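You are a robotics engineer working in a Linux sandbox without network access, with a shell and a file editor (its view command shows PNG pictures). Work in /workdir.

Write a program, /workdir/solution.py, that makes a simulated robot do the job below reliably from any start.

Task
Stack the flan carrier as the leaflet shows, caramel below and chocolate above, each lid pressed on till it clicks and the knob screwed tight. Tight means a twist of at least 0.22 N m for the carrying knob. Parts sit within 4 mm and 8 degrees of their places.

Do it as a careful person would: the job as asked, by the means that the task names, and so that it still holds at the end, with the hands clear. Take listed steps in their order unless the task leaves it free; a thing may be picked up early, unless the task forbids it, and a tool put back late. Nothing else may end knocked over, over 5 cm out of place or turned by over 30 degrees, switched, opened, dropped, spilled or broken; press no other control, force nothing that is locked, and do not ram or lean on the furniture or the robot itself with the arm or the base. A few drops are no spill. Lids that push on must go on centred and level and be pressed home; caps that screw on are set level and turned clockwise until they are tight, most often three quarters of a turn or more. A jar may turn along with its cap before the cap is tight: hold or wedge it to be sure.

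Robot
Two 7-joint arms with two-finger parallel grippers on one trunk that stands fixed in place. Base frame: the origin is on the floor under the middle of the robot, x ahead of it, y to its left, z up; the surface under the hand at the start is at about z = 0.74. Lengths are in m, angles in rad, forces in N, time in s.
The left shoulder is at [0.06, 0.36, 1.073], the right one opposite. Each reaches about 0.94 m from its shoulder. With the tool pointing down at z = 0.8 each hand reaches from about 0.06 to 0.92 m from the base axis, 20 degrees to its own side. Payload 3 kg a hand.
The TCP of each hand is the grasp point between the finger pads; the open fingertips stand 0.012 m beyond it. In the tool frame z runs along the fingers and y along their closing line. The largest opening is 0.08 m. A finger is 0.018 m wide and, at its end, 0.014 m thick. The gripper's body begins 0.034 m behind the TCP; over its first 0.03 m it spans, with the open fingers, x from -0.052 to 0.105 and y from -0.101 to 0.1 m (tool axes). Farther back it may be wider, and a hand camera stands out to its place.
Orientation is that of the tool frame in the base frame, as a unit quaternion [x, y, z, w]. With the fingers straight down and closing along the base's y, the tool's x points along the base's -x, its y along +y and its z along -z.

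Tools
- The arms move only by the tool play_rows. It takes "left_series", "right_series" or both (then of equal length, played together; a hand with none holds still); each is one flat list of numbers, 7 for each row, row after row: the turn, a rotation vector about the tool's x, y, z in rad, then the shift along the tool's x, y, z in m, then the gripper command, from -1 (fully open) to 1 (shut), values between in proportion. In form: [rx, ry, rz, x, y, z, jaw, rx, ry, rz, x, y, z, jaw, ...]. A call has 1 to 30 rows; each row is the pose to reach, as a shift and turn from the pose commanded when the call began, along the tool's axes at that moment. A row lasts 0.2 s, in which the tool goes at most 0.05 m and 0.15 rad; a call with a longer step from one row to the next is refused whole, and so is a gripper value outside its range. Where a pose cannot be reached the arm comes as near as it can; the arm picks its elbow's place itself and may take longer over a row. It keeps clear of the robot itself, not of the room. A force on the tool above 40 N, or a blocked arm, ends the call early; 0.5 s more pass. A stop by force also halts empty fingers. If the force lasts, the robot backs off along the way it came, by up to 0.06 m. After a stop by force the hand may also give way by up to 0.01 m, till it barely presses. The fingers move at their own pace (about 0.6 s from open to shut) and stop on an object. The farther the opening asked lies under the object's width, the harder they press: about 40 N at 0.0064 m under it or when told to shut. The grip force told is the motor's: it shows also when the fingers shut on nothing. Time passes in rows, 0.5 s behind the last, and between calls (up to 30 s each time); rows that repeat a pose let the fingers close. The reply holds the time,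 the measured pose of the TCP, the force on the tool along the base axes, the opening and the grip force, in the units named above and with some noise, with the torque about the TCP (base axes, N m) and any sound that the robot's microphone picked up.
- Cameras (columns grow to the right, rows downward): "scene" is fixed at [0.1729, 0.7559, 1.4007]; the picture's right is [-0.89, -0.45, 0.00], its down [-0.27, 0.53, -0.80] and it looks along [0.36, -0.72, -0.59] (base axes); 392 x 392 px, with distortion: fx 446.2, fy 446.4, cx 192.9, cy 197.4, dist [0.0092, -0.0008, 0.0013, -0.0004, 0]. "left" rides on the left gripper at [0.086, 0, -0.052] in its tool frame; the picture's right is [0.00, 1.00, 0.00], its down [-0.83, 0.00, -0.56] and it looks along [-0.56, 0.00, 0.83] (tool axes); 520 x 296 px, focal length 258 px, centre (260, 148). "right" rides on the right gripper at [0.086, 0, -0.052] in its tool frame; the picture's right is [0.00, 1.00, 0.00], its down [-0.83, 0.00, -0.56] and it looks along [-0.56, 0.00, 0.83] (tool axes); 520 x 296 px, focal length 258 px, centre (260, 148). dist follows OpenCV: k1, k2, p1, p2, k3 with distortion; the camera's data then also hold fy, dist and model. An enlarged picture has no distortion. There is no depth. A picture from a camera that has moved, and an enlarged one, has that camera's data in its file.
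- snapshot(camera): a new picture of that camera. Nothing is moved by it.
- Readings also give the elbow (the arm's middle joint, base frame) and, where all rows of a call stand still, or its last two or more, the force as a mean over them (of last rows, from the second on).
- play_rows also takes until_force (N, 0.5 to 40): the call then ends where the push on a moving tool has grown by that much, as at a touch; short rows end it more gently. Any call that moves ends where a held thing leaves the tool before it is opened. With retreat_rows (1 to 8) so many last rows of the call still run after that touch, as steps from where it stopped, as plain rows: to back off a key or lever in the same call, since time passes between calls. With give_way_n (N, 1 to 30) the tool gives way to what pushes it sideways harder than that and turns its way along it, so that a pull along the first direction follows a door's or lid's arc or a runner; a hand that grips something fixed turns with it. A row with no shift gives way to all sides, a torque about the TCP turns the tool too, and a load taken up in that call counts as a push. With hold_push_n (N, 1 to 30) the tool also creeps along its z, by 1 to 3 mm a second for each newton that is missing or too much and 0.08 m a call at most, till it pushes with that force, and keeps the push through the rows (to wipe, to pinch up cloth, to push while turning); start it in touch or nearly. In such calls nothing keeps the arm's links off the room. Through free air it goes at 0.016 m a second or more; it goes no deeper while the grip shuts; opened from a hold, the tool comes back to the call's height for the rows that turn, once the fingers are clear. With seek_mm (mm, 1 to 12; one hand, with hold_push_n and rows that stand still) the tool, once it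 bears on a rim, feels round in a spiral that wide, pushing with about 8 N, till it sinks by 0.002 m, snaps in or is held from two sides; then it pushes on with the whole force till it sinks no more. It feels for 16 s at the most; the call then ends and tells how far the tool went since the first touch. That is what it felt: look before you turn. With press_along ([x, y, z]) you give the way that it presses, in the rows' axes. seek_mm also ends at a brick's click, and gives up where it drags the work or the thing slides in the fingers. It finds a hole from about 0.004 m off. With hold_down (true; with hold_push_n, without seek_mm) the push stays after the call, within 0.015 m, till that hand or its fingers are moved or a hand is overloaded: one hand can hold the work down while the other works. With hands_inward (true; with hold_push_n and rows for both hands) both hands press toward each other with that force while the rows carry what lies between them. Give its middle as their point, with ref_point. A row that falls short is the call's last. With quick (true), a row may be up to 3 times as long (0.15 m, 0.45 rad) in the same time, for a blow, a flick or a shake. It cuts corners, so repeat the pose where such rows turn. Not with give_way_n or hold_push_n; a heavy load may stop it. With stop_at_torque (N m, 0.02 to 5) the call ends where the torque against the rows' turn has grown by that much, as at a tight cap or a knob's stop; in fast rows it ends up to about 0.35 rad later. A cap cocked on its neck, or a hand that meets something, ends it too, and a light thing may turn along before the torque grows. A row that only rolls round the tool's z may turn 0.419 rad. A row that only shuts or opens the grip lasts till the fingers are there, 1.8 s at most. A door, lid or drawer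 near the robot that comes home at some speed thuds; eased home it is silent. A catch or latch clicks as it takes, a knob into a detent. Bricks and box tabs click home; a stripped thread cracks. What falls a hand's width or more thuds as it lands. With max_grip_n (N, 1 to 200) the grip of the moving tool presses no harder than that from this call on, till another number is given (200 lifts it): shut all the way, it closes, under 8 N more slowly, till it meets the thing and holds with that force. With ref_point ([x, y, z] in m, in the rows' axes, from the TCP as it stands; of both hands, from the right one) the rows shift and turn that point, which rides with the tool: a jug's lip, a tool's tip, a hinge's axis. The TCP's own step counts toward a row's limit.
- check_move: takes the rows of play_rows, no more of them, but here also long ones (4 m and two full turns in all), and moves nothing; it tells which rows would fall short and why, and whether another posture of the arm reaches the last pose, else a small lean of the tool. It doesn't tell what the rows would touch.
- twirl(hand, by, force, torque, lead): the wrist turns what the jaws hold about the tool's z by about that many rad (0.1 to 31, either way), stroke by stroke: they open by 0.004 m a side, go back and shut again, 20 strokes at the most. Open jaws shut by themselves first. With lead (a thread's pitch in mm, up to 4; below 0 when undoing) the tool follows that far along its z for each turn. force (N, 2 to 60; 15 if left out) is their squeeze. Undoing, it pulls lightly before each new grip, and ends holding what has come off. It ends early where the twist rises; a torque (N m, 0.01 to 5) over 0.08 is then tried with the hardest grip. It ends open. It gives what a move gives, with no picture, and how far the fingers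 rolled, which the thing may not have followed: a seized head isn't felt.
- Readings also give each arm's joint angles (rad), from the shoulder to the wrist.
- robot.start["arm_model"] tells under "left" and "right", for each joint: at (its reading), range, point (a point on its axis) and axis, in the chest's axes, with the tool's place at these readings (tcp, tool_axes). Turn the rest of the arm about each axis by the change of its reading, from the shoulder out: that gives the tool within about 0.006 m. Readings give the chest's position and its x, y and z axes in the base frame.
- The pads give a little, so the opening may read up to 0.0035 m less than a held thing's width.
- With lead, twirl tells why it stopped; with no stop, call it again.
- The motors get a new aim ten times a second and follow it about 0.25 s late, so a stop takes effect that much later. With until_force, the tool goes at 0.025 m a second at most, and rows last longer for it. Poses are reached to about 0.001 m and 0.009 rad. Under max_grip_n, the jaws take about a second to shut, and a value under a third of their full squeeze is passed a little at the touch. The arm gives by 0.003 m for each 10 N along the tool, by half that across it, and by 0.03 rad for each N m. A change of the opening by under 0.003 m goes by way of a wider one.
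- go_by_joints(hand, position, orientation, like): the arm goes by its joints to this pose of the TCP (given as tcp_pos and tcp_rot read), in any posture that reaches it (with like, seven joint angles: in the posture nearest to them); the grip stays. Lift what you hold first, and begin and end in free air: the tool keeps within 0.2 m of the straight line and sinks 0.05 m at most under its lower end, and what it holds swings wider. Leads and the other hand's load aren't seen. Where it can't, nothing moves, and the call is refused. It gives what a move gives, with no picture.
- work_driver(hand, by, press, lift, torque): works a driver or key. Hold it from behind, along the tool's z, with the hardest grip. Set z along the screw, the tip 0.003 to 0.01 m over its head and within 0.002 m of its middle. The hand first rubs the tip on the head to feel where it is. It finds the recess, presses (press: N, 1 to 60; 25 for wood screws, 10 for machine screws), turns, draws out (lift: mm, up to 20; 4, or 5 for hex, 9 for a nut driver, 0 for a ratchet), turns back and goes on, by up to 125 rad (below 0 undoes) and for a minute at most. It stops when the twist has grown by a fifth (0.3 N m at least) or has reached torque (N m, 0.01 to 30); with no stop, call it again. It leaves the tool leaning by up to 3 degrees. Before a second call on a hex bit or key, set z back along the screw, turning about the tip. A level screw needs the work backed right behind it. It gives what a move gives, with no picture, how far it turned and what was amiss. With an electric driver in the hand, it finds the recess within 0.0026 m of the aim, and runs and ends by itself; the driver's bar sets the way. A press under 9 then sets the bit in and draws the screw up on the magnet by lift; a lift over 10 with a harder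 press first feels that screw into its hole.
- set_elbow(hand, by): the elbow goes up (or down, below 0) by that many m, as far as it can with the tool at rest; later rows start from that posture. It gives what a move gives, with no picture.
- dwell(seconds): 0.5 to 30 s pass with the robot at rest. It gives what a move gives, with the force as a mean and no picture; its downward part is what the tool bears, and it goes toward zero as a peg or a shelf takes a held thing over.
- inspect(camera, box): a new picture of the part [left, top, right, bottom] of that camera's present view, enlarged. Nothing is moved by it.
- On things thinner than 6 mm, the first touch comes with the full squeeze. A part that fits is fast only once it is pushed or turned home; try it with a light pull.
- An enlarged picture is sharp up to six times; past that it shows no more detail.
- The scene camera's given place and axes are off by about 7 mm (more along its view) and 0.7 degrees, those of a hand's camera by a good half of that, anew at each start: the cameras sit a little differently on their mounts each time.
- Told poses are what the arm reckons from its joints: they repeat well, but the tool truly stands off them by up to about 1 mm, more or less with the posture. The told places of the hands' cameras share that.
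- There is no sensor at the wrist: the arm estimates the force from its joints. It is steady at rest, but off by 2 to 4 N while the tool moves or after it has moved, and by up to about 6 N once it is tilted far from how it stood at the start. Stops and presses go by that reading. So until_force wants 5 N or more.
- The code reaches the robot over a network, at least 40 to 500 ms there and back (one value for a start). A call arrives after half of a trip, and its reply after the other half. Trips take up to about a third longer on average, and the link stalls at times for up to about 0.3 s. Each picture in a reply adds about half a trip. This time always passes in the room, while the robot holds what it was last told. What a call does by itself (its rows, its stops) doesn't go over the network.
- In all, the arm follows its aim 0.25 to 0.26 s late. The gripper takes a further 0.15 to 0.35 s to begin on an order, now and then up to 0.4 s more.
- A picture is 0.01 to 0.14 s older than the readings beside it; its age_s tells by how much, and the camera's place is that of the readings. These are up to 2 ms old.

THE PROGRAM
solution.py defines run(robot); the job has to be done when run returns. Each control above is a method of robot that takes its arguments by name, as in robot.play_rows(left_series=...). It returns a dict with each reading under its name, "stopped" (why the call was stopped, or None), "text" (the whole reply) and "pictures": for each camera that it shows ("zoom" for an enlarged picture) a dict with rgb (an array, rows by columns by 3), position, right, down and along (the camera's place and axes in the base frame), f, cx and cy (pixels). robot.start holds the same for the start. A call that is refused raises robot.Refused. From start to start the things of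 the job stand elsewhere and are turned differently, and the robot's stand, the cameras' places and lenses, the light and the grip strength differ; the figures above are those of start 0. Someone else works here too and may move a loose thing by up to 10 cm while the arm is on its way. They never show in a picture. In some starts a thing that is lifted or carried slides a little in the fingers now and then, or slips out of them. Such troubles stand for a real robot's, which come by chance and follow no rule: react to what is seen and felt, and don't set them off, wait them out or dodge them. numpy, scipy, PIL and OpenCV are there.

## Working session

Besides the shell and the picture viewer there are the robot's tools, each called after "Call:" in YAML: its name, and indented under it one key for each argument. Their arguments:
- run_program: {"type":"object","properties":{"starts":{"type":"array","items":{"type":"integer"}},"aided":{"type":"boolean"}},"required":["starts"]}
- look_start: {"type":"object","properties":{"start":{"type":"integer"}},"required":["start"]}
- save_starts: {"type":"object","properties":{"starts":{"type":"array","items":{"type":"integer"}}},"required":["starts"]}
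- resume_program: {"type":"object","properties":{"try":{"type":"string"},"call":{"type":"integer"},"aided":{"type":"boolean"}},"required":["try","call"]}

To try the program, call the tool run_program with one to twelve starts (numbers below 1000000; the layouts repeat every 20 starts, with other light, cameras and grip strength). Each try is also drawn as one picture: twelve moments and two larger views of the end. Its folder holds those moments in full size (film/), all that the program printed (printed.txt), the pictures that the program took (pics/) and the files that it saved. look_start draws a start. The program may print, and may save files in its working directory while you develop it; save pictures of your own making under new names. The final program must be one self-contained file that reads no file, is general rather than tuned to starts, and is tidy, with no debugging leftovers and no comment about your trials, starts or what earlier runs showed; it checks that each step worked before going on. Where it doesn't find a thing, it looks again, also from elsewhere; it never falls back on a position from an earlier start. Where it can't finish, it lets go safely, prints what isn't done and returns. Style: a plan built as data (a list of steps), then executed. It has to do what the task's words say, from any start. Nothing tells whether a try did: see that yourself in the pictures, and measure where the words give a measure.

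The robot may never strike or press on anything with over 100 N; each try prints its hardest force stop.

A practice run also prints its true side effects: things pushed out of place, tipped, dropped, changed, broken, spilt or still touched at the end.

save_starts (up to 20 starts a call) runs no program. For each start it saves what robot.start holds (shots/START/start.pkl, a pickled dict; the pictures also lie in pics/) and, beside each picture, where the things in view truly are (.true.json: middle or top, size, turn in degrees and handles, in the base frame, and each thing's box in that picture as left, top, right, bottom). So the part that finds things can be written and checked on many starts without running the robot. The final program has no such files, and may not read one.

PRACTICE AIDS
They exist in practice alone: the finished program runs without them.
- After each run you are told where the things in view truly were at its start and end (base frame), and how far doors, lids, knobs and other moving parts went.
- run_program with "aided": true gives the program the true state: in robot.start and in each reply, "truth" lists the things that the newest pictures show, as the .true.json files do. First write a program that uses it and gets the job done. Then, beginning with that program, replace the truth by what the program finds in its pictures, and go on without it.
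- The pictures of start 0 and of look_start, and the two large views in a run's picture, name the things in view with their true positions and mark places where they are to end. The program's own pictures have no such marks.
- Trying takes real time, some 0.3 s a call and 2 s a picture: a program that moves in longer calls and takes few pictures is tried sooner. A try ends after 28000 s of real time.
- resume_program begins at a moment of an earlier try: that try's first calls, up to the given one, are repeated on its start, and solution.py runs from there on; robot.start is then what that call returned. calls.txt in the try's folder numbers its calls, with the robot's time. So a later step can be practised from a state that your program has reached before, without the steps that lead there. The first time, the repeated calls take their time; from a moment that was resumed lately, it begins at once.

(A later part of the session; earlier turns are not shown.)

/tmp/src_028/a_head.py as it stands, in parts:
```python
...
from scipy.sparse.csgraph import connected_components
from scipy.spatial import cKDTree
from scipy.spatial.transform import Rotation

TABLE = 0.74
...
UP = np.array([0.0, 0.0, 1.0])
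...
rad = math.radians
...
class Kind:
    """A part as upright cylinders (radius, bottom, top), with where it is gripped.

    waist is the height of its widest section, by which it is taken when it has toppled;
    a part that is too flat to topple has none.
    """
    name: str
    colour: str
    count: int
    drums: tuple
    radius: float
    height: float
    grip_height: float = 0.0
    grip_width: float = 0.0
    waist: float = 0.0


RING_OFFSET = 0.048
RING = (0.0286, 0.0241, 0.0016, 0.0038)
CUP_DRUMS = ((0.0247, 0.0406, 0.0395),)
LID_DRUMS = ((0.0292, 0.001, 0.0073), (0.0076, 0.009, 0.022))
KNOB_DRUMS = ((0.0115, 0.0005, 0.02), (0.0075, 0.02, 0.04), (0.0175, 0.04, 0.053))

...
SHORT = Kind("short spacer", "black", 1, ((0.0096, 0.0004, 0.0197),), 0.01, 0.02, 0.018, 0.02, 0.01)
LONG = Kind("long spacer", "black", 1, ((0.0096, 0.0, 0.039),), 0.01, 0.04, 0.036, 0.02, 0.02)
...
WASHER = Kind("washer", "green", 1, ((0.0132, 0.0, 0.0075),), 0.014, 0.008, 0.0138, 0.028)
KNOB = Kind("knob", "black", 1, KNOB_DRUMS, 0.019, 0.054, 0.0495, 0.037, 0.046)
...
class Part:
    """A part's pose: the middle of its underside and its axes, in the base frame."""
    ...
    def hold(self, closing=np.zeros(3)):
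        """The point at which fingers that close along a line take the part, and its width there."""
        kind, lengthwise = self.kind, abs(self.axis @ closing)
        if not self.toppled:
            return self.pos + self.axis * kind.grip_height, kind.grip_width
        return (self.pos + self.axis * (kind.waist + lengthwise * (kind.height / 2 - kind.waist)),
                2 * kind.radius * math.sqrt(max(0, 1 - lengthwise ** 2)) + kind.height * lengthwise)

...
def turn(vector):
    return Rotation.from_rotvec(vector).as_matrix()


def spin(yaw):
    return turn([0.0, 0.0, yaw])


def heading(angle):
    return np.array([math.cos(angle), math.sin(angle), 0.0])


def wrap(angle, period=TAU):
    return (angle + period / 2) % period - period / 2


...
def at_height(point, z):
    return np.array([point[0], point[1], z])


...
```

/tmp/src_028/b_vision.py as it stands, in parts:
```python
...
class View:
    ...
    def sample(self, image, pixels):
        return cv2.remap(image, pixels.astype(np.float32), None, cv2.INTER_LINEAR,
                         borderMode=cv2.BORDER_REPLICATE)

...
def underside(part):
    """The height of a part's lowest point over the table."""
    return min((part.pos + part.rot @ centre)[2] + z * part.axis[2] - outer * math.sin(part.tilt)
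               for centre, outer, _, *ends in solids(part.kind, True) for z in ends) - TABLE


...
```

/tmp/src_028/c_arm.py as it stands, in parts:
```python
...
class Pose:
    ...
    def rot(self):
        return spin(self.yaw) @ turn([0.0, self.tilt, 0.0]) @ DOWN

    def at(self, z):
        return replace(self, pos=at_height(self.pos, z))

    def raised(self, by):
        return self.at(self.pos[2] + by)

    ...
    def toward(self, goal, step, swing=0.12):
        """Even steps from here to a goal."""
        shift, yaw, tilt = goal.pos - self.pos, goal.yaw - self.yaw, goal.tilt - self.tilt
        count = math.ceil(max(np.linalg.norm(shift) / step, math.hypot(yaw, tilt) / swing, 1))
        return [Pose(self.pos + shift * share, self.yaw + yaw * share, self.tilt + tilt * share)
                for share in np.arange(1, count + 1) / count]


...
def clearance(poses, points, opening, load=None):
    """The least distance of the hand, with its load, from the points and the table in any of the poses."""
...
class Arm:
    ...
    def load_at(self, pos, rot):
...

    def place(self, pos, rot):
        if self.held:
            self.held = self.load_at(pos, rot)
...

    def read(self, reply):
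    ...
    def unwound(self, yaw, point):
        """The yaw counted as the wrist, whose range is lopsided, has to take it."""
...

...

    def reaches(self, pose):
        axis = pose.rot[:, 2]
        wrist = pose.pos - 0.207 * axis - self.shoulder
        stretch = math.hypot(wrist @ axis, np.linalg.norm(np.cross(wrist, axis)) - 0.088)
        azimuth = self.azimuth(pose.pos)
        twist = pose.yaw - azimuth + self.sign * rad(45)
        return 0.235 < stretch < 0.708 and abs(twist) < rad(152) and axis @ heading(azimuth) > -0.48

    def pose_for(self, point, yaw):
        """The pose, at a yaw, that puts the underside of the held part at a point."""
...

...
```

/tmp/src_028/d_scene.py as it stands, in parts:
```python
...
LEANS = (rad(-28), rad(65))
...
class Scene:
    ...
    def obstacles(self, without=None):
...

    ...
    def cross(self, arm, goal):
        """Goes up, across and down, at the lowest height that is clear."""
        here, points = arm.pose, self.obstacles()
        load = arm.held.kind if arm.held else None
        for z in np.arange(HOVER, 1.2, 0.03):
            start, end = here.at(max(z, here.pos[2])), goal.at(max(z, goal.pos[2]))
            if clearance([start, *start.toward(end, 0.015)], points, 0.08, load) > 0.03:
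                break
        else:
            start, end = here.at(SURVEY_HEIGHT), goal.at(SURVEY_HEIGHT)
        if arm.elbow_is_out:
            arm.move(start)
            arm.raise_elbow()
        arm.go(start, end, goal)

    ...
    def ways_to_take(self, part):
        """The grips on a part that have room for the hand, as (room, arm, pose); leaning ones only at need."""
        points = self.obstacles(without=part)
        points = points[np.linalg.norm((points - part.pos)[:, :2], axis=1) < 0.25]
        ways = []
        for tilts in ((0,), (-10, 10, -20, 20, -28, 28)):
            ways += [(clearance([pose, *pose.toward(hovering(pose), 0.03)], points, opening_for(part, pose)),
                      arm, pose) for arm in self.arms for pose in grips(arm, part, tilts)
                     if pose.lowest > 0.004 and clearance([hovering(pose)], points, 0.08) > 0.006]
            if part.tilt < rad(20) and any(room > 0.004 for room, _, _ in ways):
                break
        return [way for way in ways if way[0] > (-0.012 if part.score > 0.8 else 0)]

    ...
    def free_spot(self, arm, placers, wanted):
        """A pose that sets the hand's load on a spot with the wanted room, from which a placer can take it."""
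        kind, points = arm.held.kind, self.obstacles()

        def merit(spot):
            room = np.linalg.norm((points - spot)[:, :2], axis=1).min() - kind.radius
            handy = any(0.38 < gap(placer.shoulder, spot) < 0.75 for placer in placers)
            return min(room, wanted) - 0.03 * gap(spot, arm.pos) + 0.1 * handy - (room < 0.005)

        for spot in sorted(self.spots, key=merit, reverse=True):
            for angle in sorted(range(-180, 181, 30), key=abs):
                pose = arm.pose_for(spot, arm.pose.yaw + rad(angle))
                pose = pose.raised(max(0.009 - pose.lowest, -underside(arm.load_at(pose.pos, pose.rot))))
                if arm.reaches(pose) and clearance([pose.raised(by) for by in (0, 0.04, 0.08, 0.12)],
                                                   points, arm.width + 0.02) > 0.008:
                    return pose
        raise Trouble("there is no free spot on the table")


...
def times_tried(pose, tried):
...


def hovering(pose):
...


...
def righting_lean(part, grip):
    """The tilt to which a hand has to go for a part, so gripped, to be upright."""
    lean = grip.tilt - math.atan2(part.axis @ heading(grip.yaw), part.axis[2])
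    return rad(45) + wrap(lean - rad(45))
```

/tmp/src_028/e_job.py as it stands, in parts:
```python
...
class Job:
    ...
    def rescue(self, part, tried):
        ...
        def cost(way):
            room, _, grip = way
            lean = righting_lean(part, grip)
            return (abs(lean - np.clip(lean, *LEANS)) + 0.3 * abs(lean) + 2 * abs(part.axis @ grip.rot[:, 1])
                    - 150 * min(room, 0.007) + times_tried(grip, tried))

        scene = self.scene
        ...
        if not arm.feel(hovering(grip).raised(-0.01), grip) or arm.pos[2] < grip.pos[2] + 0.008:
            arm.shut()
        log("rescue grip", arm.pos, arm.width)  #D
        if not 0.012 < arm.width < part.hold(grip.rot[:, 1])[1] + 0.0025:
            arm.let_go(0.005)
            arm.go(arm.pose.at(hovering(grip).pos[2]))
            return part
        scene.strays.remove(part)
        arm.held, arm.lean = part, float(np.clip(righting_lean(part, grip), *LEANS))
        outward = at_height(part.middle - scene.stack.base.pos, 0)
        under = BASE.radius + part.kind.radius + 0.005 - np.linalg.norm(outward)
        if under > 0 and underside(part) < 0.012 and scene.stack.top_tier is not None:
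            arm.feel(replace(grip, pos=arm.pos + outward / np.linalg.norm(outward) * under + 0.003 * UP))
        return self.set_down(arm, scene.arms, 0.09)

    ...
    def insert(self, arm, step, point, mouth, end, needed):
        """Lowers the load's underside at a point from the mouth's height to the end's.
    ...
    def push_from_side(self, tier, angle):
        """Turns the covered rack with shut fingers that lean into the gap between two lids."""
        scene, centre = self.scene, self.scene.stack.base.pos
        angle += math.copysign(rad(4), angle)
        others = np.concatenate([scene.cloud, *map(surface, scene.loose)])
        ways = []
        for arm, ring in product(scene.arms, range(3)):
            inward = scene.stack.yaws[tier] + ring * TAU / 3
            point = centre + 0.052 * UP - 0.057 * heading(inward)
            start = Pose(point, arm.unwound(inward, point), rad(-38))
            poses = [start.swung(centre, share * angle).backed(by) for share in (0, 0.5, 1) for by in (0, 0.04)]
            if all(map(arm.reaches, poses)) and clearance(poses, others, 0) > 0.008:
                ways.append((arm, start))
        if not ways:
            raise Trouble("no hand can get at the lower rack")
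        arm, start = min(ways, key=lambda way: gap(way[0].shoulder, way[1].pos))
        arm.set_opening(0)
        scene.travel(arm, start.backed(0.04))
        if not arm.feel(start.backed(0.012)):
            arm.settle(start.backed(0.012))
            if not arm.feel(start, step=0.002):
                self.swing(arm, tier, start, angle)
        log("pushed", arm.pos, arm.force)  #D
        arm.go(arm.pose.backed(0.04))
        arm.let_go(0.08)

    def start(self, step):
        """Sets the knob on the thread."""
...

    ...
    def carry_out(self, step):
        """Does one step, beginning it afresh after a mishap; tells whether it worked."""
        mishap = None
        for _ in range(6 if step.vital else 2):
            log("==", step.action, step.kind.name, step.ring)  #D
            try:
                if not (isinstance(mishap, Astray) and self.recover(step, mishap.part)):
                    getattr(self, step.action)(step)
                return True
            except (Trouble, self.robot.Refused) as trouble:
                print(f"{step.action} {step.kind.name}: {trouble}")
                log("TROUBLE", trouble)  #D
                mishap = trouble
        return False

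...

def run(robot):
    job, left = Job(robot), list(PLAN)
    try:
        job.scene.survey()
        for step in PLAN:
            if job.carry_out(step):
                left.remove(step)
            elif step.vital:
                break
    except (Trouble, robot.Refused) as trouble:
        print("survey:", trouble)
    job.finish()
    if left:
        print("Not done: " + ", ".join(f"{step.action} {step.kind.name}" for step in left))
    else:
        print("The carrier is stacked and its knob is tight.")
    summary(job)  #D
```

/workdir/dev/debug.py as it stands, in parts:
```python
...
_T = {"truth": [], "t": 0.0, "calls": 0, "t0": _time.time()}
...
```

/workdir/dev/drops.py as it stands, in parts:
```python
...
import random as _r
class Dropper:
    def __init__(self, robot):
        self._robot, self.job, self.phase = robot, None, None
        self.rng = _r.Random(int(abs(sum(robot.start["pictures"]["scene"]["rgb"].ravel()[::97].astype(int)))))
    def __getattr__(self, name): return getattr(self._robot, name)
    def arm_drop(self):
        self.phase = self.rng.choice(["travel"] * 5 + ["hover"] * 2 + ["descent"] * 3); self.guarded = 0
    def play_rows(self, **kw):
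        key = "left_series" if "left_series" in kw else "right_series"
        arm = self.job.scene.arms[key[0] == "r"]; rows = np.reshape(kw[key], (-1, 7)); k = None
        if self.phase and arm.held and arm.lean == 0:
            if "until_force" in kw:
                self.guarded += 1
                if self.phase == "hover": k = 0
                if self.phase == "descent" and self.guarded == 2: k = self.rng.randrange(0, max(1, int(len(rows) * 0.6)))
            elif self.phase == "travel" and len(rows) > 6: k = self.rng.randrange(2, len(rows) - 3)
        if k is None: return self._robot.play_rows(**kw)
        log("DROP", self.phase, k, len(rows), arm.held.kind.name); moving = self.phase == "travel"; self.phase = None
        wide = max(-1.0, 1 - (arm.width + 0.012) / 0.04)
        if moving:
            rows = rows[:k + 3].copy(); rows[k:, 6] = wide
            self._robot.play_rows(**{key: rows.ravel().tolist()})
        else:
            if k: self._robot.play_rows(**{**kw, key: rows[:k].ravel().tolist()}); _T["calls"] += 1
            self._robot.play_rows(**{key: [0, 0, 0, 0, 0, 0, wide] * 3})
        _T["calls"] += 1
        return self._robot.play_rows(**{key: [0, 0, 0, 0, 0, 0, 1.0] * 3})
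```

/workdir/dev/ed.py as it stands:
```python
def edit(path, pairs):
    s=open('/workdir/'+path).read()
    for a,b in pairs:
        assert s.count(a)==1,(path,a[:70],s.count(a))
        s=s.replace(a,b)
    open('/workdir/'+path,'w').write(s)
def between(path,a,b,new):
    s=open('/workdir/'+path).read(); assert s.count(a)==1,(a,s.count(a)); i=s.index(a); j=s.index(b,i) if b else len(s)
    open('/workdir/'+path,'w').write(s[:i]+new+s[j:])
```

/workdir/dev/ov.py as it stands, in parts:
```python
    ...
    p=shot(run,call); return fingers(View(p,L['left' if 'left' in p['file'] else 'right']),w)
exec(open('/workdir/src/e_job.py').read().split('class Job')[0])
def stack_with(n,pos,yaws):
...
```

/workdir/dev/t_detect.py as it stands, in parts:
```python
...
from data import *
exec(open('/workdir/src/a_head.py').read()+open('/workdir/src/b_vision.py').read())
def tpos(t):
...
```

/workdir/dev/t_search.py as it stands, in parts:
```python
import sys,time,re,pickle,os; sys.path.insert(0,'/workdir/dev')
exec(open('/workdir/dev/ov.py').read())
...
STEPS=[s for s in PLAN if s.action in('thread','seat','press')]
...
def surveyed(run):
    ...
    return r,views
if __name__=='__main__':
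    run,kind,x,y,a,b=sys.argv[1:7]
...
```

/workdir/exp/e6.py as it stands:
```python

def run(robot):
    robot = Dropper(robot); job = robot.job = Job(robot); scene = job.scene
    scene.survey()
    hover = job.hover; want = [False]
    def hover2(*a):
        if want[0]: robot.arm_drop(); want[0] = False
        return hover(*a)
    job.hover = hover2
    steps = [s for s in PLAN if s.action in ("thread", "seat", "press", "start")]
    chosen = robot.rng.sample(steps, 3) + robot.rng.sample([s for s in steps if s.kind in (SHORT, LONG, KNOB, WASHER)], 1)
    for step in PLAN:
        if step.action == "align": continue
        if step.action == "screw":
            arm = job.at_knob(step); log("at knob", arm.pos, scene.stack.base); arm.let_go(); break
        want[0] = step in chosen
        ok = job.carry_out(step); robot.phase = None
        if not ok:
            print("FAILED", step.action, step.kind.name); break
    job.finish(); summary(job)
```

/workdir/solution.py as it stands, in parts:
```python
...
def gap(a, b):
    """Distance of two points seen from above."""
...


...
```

```bash
cd /workdir; grep -l "leant" runs/02[4-7]_*/log.txt; python - <<'EOF'
import sys; sys.path.insert(0,'dev')
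from ed import *
edit('src/c_arm.py',[
("""    def reaches(self, pose):
        axis = pose.rot[:, 2]
        wrist = pose.pos - 0.207 * axis - self.shoulder
        stretch = math.hypot(wrist @ axis, np.linalg.norm(np.cross(wrist, axis)) - 0.088)
        azimuth = self.azimuth(pose.pos)
        twist = pose.yaw - azimuth + self.sign * rad(45)
        return 0.235 < stretch < 0.708 and abs(twist) < rad(152) and axis @ heading(azimuth) > -0.48
""",
'''    def wrist(self, pose):
        """The middle of the wrist, which stands off the tool's axis toward the shoulder."""
        axis = pose.rot[:, 2]
        aside = np.cross(axis, np.cross(self.shoulder - pose.pos, axis))
        return pose.pos - 0.207 * axis + 0.088 * aside / np.linalg.norm(aside)

    def reaches(self, pose):
        azimuth = self.azimuth(pose.pos)
        return (0.235 < np.linalg.norm(self.wrist(pose) - self.shoulder) < 0.708
                and abs(pose.yaw - azimuth + self.sign * rad(45)) < rad(152)
                and -0.48 < pose.rot[:, 2] @ heading(azimuth) < 0.65)

    def forearm_clears(self, pose, points):
        """Whether wrist and forearm, which come down as the hand leans, stay clear of the points."""
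        line = np.linspace(self.wrist(pose), self.shoulder, 16)[:8]
        return not pose.tilt or cdist(line, points).min() > 0.08
'''),
])
edit('src/a_head.py',[
("from scipy.spatial import cKDTree\n","from scipy.spatial import cKDTree\nfrom scipy.spatial.distance import cdist\n"),
("""    waist: float = 0.0

""",'''    waist: float = 0.0

    @property
    def steady(self):
        """The tilt from which the part safely drops back on its foot."""
        return 0.75 * math.atan2(self.drums[0][0], self.height / 2)

'''),
])
edit('src/d_scene.py',[
("""        points = self.obstacles(without=part)
        points = points[np.linalg.norm((points - part.pos)[:, :2], axis=1) < 0.25]
""","""        around = self.obstacles(without=part)
        points = around[np.linalg.norm((around - part.pos)[:, :2], axis=1) < 0.25]
"""),
("""                     if pose.lowest > 0.004 and clearance([hovering(pose)], points, 0.08) > 0.006]
""","""                     if pose.lowest > 0.004 and clearance([hovering(pose)], points, 0.08) > 0.006
                     and arm.forearm_clears(pose, around)]
"""),
('''        """A pose that sets the hand's load on a spot with the wanted room, from which a placer can take it."""
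''','''        """A pose that sets the hand's load on a spot with the wanted room, from which a placer can take it.

        A load that is not upright is to point at the shoulder, which makes it easy to stand up.
        """
'''),
("""        for spot in sorted(self.spots, key=merit, reverse=True):
            for angle in sorted(range(-180, 181, 30), key=abs):
                pose = arm.pose_for(spot, arm.pose.yaw + rad(angle))
                pose = pose.raised(max(0.009 - pose.lowest, -underside(arm.load_at(pose.pos, pose.rot))))
                if arm.reaches(pose) and clearance([pose.raised(by) for by in (0, 0.04, 0.08, 0.12)],
                                                   points, arm.width + 0.02) > 0.008:
                    return pose
""","""        def effort(pose):
            pointing = arm.load_at(pose.pos, pose.rot).axis @ heading(arm.azimuth(pose.pos))
            return abs(pose.yaw - arm.pose.yaw) + 5 * pointing

        for spot in sorted(self.spots, key=merit, reverse=True):
            yaws = (arm.unwound(arm.pose.yaw + rad(angle), spot) for angle in range(0, 360, 30))
            for pose in sorted((arm.pose_for(spot, yaw) for yaw in yaws), key=effort):
                pose = pose.raised(max(0.009 - pose.lowest, -underside(arm.load_at(pose.pos, pose.rot))))
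                way = [pose.raised(by) for by in (0, 0.04, 0.08, 0.12)]
                if (arm.reaches(pose) and arm.forearm_clears(pose, points)
                        and clearance(way, points, arm.width + 0.02) > 0.008):
                    return pose
"""),
("""    return rad(45) + wrap(lean - rad(45))""",
'''    return rad(45) + wrap(lean - rad(45))


def lean_after(part, grip):
    """The tilt at which a stray is set down: as upright as can be, unless it would just fall back."""
    needed = righting_lean(part, grip)
    lean = float(np.clip(needed, *LEANS))
    return lean if abs(needed - lean) < part.kind.steady or part.tilt > rad(120) else grip.tilt'''),
])
edit('src/e_job.py',[
("""            lean = righting_lean(part, grip)
            return (abs(lean - np.clip(lean, *LEANS)) + 0.3 * abs(lean) + 2 * abs(part.axis @ grip.rot[:, 1])
                    - 150 * min(room, 0.007) + times_tried(grip, tried))
""","""            lean = lean_after(part, grip)
            return (abs(righting_lean(part, grip) - lean) + 0.3 * abs(lean) + 2 * abs(part.axis @ grip.rot[:, 1])
                    - 150 * min(room, 0.007) + times_tried(grip, tried))
"""),
("arm.held, arm.lean = part, float(np.clip(righting_lean(part, grip), *LEANS))","arm.held, arm.lean = part, lean_after(part, grip)"),
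("for _ in range(6 if step.vital else 2):","for _ in range(8 if step.vital else 2):"),
("""            if all(map(arm.reaches, poses)) and clearance(poses, others, 0) > 0.008:""",
 """            if all(map(arm.reaches, poses)) and clearance(poses, others, 0) > 0.008:"""),
])
EOF
python dev/build.py; grep -h "\] pushed" runs/028_*/log.txt | head -20
```

```text
1997 lines
[444 859 1430] pushed [0.5408, 0.1738, 0.7915] [-1.1, 1.5, 1.5]
[452 876 1455] pushed [0.5435, 0.1709, 0.7922] [-0.1, 0.4, 1.2]
[463 896 1491] pushed [0.5452, 0.1712, 0.7919] [1.0, 1.7, 0.6]
[474 916 1525] pushed [0.5312, 0.1655, 0.792] [1.2, 1.4, 2.0]
[449 935 1539] pushed [0.6139, 0.2323, 0.7922] [-0.8, -1.3, -0.1]
[457 953 1570] pushed [0.6159, 0.2324, 0.7918] [-0.7, -1.1, 1.4]
[468 975 1606] pushed [0.6176, 0.2315, 0.7921] [-0.6, -0.5, 0.5]
[414 936 1590] pushed [0.6816, 0.0816, 0.7921] [-2.1, 0.5, -0.3]
[431 903 1534] pushed [0.5657, 0.0238, 0.792] [-0.9, -0.6, -0.3]
[456 900 1652] pushed [0.5137, 0.1236, 0.7925] [1.4, -3.4, -0.9]
[496 1032 1854] pushed [0.4979, 0.2465, 0.7918] [-1.0, 1.0, -0.4]
[505 1052 1885] pushed [0.4982, 0.2459, 0.7924] [-0.8, 0.1, 1.4]
[427 800 1364] pushed [0.5606, 0.2283, 0.7917] [1.3, -0.4, 0.5]
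[450 826 1430] pushed [0.6056, 0.1796, 0.7918] [0.9, -0.1, 0.4]
[458 842 1459] pushed [0.6051, 0.1779, 0.7925] [-0.2, -0.6, 0.8]
[466 859 1484] pushed [0.6041, 0.1782, 0.7923] [0.5, -1.2, 0.4]
[474 876 1513] pushed [0.6034, 0.1767, 0.7924] [2.3, 0.4, 1.0]
```

```bash
cd /workdir; python - <<'EOF'
import sys; sys.path.insert(0,'dev')
from ed import *
edit('src/c_arm.py',[
("return not pose.tilt or cdist(line, points).min() > 0.08","return abs(pose.tilt) < rad(3) or cdist(line, points).min(initial=1) > 0.08"),
])
edit('src/d_scene.py',[
("""            if clearance([start, *start.toward(end, 0.015)], points, 0.08, load) > 0.03:
                break
""","""            way = [start, *start.toward(end, 0.015)]
            if clearance(way, points, 0.08, load) > 0.03 and all(arm.forearm_clears(pose, points) for pose in way):
                break
"""),
])
edit('exp/e6.py',[
("chosen = robot.rng.sample(steps, 3) + robot.rng.sample([s for s in steps if s.kind in (SHORT, LONG, KNOB, WASHER)], 1)",
 "chosen = robot.rng.sample(steps, 2) + robot.rng.sample([s for s in steps if s.kind in (SHORT, LONG)], 1) + [steps[-1]]"),
])
edit('dev/drops.py',[
("""    def play_rows(self, **kw):
""","""    def play_rows(self, **kw):
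        if _T["t"] > 2100: raise TimeUp()
"""),
("class Dropper:","class TimeUp(Exception): pass\nclass Dropper:"),
])
t=open('exp/e6.py').read().replace("def run(robot):","def run(robot):\n    try: run2(robot)\n    except TimeUp: print('TIME UP')\ndef run2(robot):")
open('exp/e6.py','w').write(t)
EOF
python dev/build.py; cat > /tmp/t1.py <<'EOF'
import sys; sys.path.insert(0,'/workdir/dev')
src=open('/workdir/dev/t_search.py').read().split("if __name__")[0]; exec(src)
exec(open('/workdir/src/e_job.py').read())
run='028_start67'; sc=surveyed(run); at(sc,run,532); sc.stack=replace(sc.stack,steps=tuple(s for s in STEPS))
sc.loose=[]
for ang in range(0,360,45):
  for P in ((0.66,-0.11),(0.45,0.3),(0.56,-0.01)):
    k=Part(KNOB,np.zeros(3),spin(rad(ang))@turn([0,rad(81),0]),1.0); k.pos=np.array([*P,0])-at_height(k.hold()[0],0); k.pos[2]-=underside(k)
    sc.strays=[k]; t=time.time()
    ways=sc.ways_to_take(k)
    def cost(way):
        room,_,grip=way; lean=lean_after(k,grip)
        return (abs(righting_lean(k, grip) - lean) + 0.3 * abs(lean) + 2 * abs(k.axis @ grip.rot[:, 1]) - 150 * min(room, 0.007))
    if not ways: print(ang,P,'none'); continue
    room,arm,grip=min(ways,key=cost); sc.strays=[]
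    arm.held=None; arm.place(grip.pos,grip.rot); arm.held=k; arm.lean=lean_after(k,grip); arm.width=0.0365
    p=sc.free_spot(arm,sc.arms,0.09); l=arm.load_at(p.pos,p.rot); arm.held=None
    print(ang,P,arm.side,f'room {room:.3f} grip',np.degrees([grip.yaw,grip.tilt]).round(),'->',p.pos.round(3),np.degrees([p.yaw,p.tilt,l.tilt,wrap(math.atan2(l.axis[1],l.axis[0])-arm.azimuth(p.pos))]).round(),'wrist',arm.wrist(p).round(2),f'{time.time()-t:.1f}s')
EOF
python /tmp/t1.py 2>&1 | cut -c1-170
```

```text
1998 lines
0 (0.66, -0.11) right room 0.037 grip [0. 0.] -> [ 0.581 -0.118  0.758] [ 210.    0.   81. -175.] wrist [ 0.5  -0.15  0.97] 0.9s
0 (0.45, 0.3) left room 0.018 grip [-180.  -20.] -> [0.44  0.318 0.786] [-120.   61.    0.   -1.] wrist [0.29 0.22 0.92] 0.5s
0 (0.56, -0.01) right room 0.015 grip [120. -20.] -> [ 0.506 -0.089  0.765] [ -30.   52.   59. -151.] wrist [ 0.58 -0.21  0.94] 0.7s
45 (0.66, -0.11) left room 0.019 grip [45.  0.] -> [ 0.577 -0.083  0.758] [-195.    0.   81. -154.] wrist [ 0.51 -0.03  0.97] 0.8s
45 (0.45, 0.3) left room 0.018 grip [-135.  -20.] -> [0.44  0.318 0.786] [-135.   61.    0.  114.] wrist [0.27 0.26 0.92] 0.6s
45 (0.56, -0.01) right room 0.012 grip [ 45. -10.] -> [ 0.52  -0.089  0.758] [195. -10.  81. 164.] wrist [ 0.48 -0.12  0.98] 0.8s
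90 (0.66, -0.11) left room 0.005 grip [-60. -20.] -> [ 0.63  -0.111  0.777] [-150.   60.   30.  -20.] wrist [ 0.44 -0.12  0.9 ] 0.8s
90 (0.45, 0.3) left room 0.018 grip [-90. -20.] -> [0.44  0.318 0.786] [-120.   61.    0.   -9.] wrist [0.29 0.22 0.92] 0.6s
90 (0.56, -0.01) right room 0.016 grip [ 90. -10.] -> [ 0.524 -0.1    0.758] [ 210.  -10.   81. -179.] wrist [ 0.48 -0.12  0.98] 0.9s
135 (0.66, -0.11) right room 0.012 grip [-45. -20.] -> [ 0.607 -0.076  0.786] [-75.  61.   0.  65.] wrist [ 0.57 -0.26  0.91] 0.9s
135 (0.45, 0.3) left room 0.018 grip [-45. -20.] -> [0.44  0.318 0.786] [-105.   61.    0.    4.] wrist [0.33 0.18 0.93] 0.6s
135 (0.56, -0.01) right room 0.011 grip [135. -10.] -> [ 0.52  -0.089  0.758] [195. -10.  81. 164.] wrist [ 0.48 -0.12  0.98] 1.1s
180 (0.66, -0.11) left room 0.018 grip [ -0. -20.] -> [ 0.62  -0.095  0.786] [-150.   61.    0.  126.] wrist [ 0.43 -0.11  0.9 ] 0.9s
180 (0.45, 0.3) right room 0.018 grip [  0. -20.] -> [0.44  0.318 0.786] [180.  61.   0. -87.] wrist [0.26 0.23 0.89] 0.6s
180 (0.56, -0.01) left room 0.005 grip [ 30. -20.] -> [ 0.579 -0.086  0.777] [-120.   60.   30.   11.] wrist [ 0.43 -0.18  0.91] 1.2s
225 (0.66, -0.11) left room 0.018 grip [ 45. -20.] -> [ 0.62  -0.095  0.786] [-135.   61.    0.   64.] wrist [ 0.44 -0.15  0.91] 1.0s
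225 (0.45, 0.3) left room 0.018 grip [ 45. -20.] -> [0.44  0.318 0.786] [  75.   61.    0. -110.] wrist [0.41 0.49 0.93] 0.5s
225 (0.56, -0.01) right room 0.017 grip [ 45. -20.] -> [ 0.564 -0.077  0.786] [-45.  61.   0.  91.] wrist [ 0.62 -0.24  0.92] 1.2s
270 (0.66, -0.11) left room 0.011 grip [45.  0.] -> [ 0.608 -0.075  0.778] [-135.   65.   46.  161.] wrist [ 0.42 -0.14  0.89] 1.1s
270 (0.45, 0.3) right room 0.018 grip [ 90. -20.] -> [0.44  0.318 0.786] [180.  61.   0. -61.] wrist [0.26 0.23 0.89] 0.4s
270 (0.56, -0.01) right room 0.018 grip [ 90. -20.] -> [ 0.564 -0.077  0.786] [-60.  61.   0. 142.] wrist [ 0.58 -0.26  0.92] 0.9s
315 (0.66, -0.11) left room 0.004 grip [-225.    0.] -> [ 0.629 -0.086  0.787] [-135.   65.   16.   83.] wrist [ 0.45 -0.15  0.9 ] 1.0s
315 (0.45, 0.3) right room 0.016 grip [135. -20.] -> [0.44  0.318 0.786] [165.  61.   0. -30.] wrist [0.25 0.28 0.9 ] 0.4s
315 (0.56, -0.01) left room 0.018 grip [-225.  -20.] -> [ 0.564 -0.077  0.786] [-165.   61.    0.   35.] wrist [ 0.37 -0.04  0.9 ] 0.7s
```

```bash
cd /workdir; python - <<'EOF'
import sys; sys.path.insert(0,'dev')
from ed import *
edit('src/e_job.py',[
("""            room, _, grip = way
            lean = lean_after(part, grip)
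            return (abs(righting_lean(part, grip) - lean) + 0.3 * abs(lean) + 2 * abs(part.axis @ grip.rot[:, 1])
                    - 150 * min(room, 0.007) + times_tried(grip, tried))
""","""            room, arm, grip = way
            lean = lean_after(part, grip)
            return (abs(righting_lean(part, grip) - lean) + 0.3 * abs(lean) + 3 * abs(part.axis @ grip.rot[:, 1])
                    + gap(arm.shoulder, grip.pos) - 150 * min(room, 0.007) + times_tried(grip, tried))
"""),
])
EOF
python dev/build.py && cat dev/drops.py exp/e6.py >> solution.py; rm -rf /tmp/src_029; cp -r src /tmp/src_029; tail -30 solution.py
```

```text
1998 lines
            rows = rows[:k + 3].copy(); rows[k:, 6] = wide
            self._robot.play_rows(**{key: rows.ravel().tolist()})
        else:
            if k: self._robot.play_rows(**{**kw, key: rows[:k].ravel().tolist()}); _T["calls"] += 1
            self._robot.play_rows(**{key: [0, 0, 0, 0, 0, 0, wide] * 3})
        _T["calls"] += 1
        return self._robot.play_rows(**{key: [0, 0, 0, 0, 0, 0, 1.0] * 3})

def run(robot):
    try: run2(robot)
    except TimeUp: print('TIME UP')
def run2(robot):
    robot = Dropper(robot); job = robot.job = Job(robot); scene = job.scene
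    scene.survey()
    hover = job.hover; want = [False]
    def hover2(*a):
        if want[0]: robot.arm_drop(); want[0] = False
        return hover(*a)
    job.hover = hover2
    steps = [s for s in PLAN if s.action in ("thread", "seat", "press", "start")]
    chosen = robot.rng.sample(steps, 2) + robot.rng.sample([s for s in steps if s.kind in (SHORT, LONG)], 1) + [steps[-1]]
    for step in PLAN:
        if step.action == "align": continue
        if step.action == "screw":
            arm = job.at_knob(step); log("at knob", arm.pos, scene.stack.base); arm.let_go(); break
        want[0] = step in chosen
        ok = job.carry_out(step); robot.phase = None
        if not ok:
            print("FAILED", step.action, step.kind.name); break
    job.finish(); summary(job)
```

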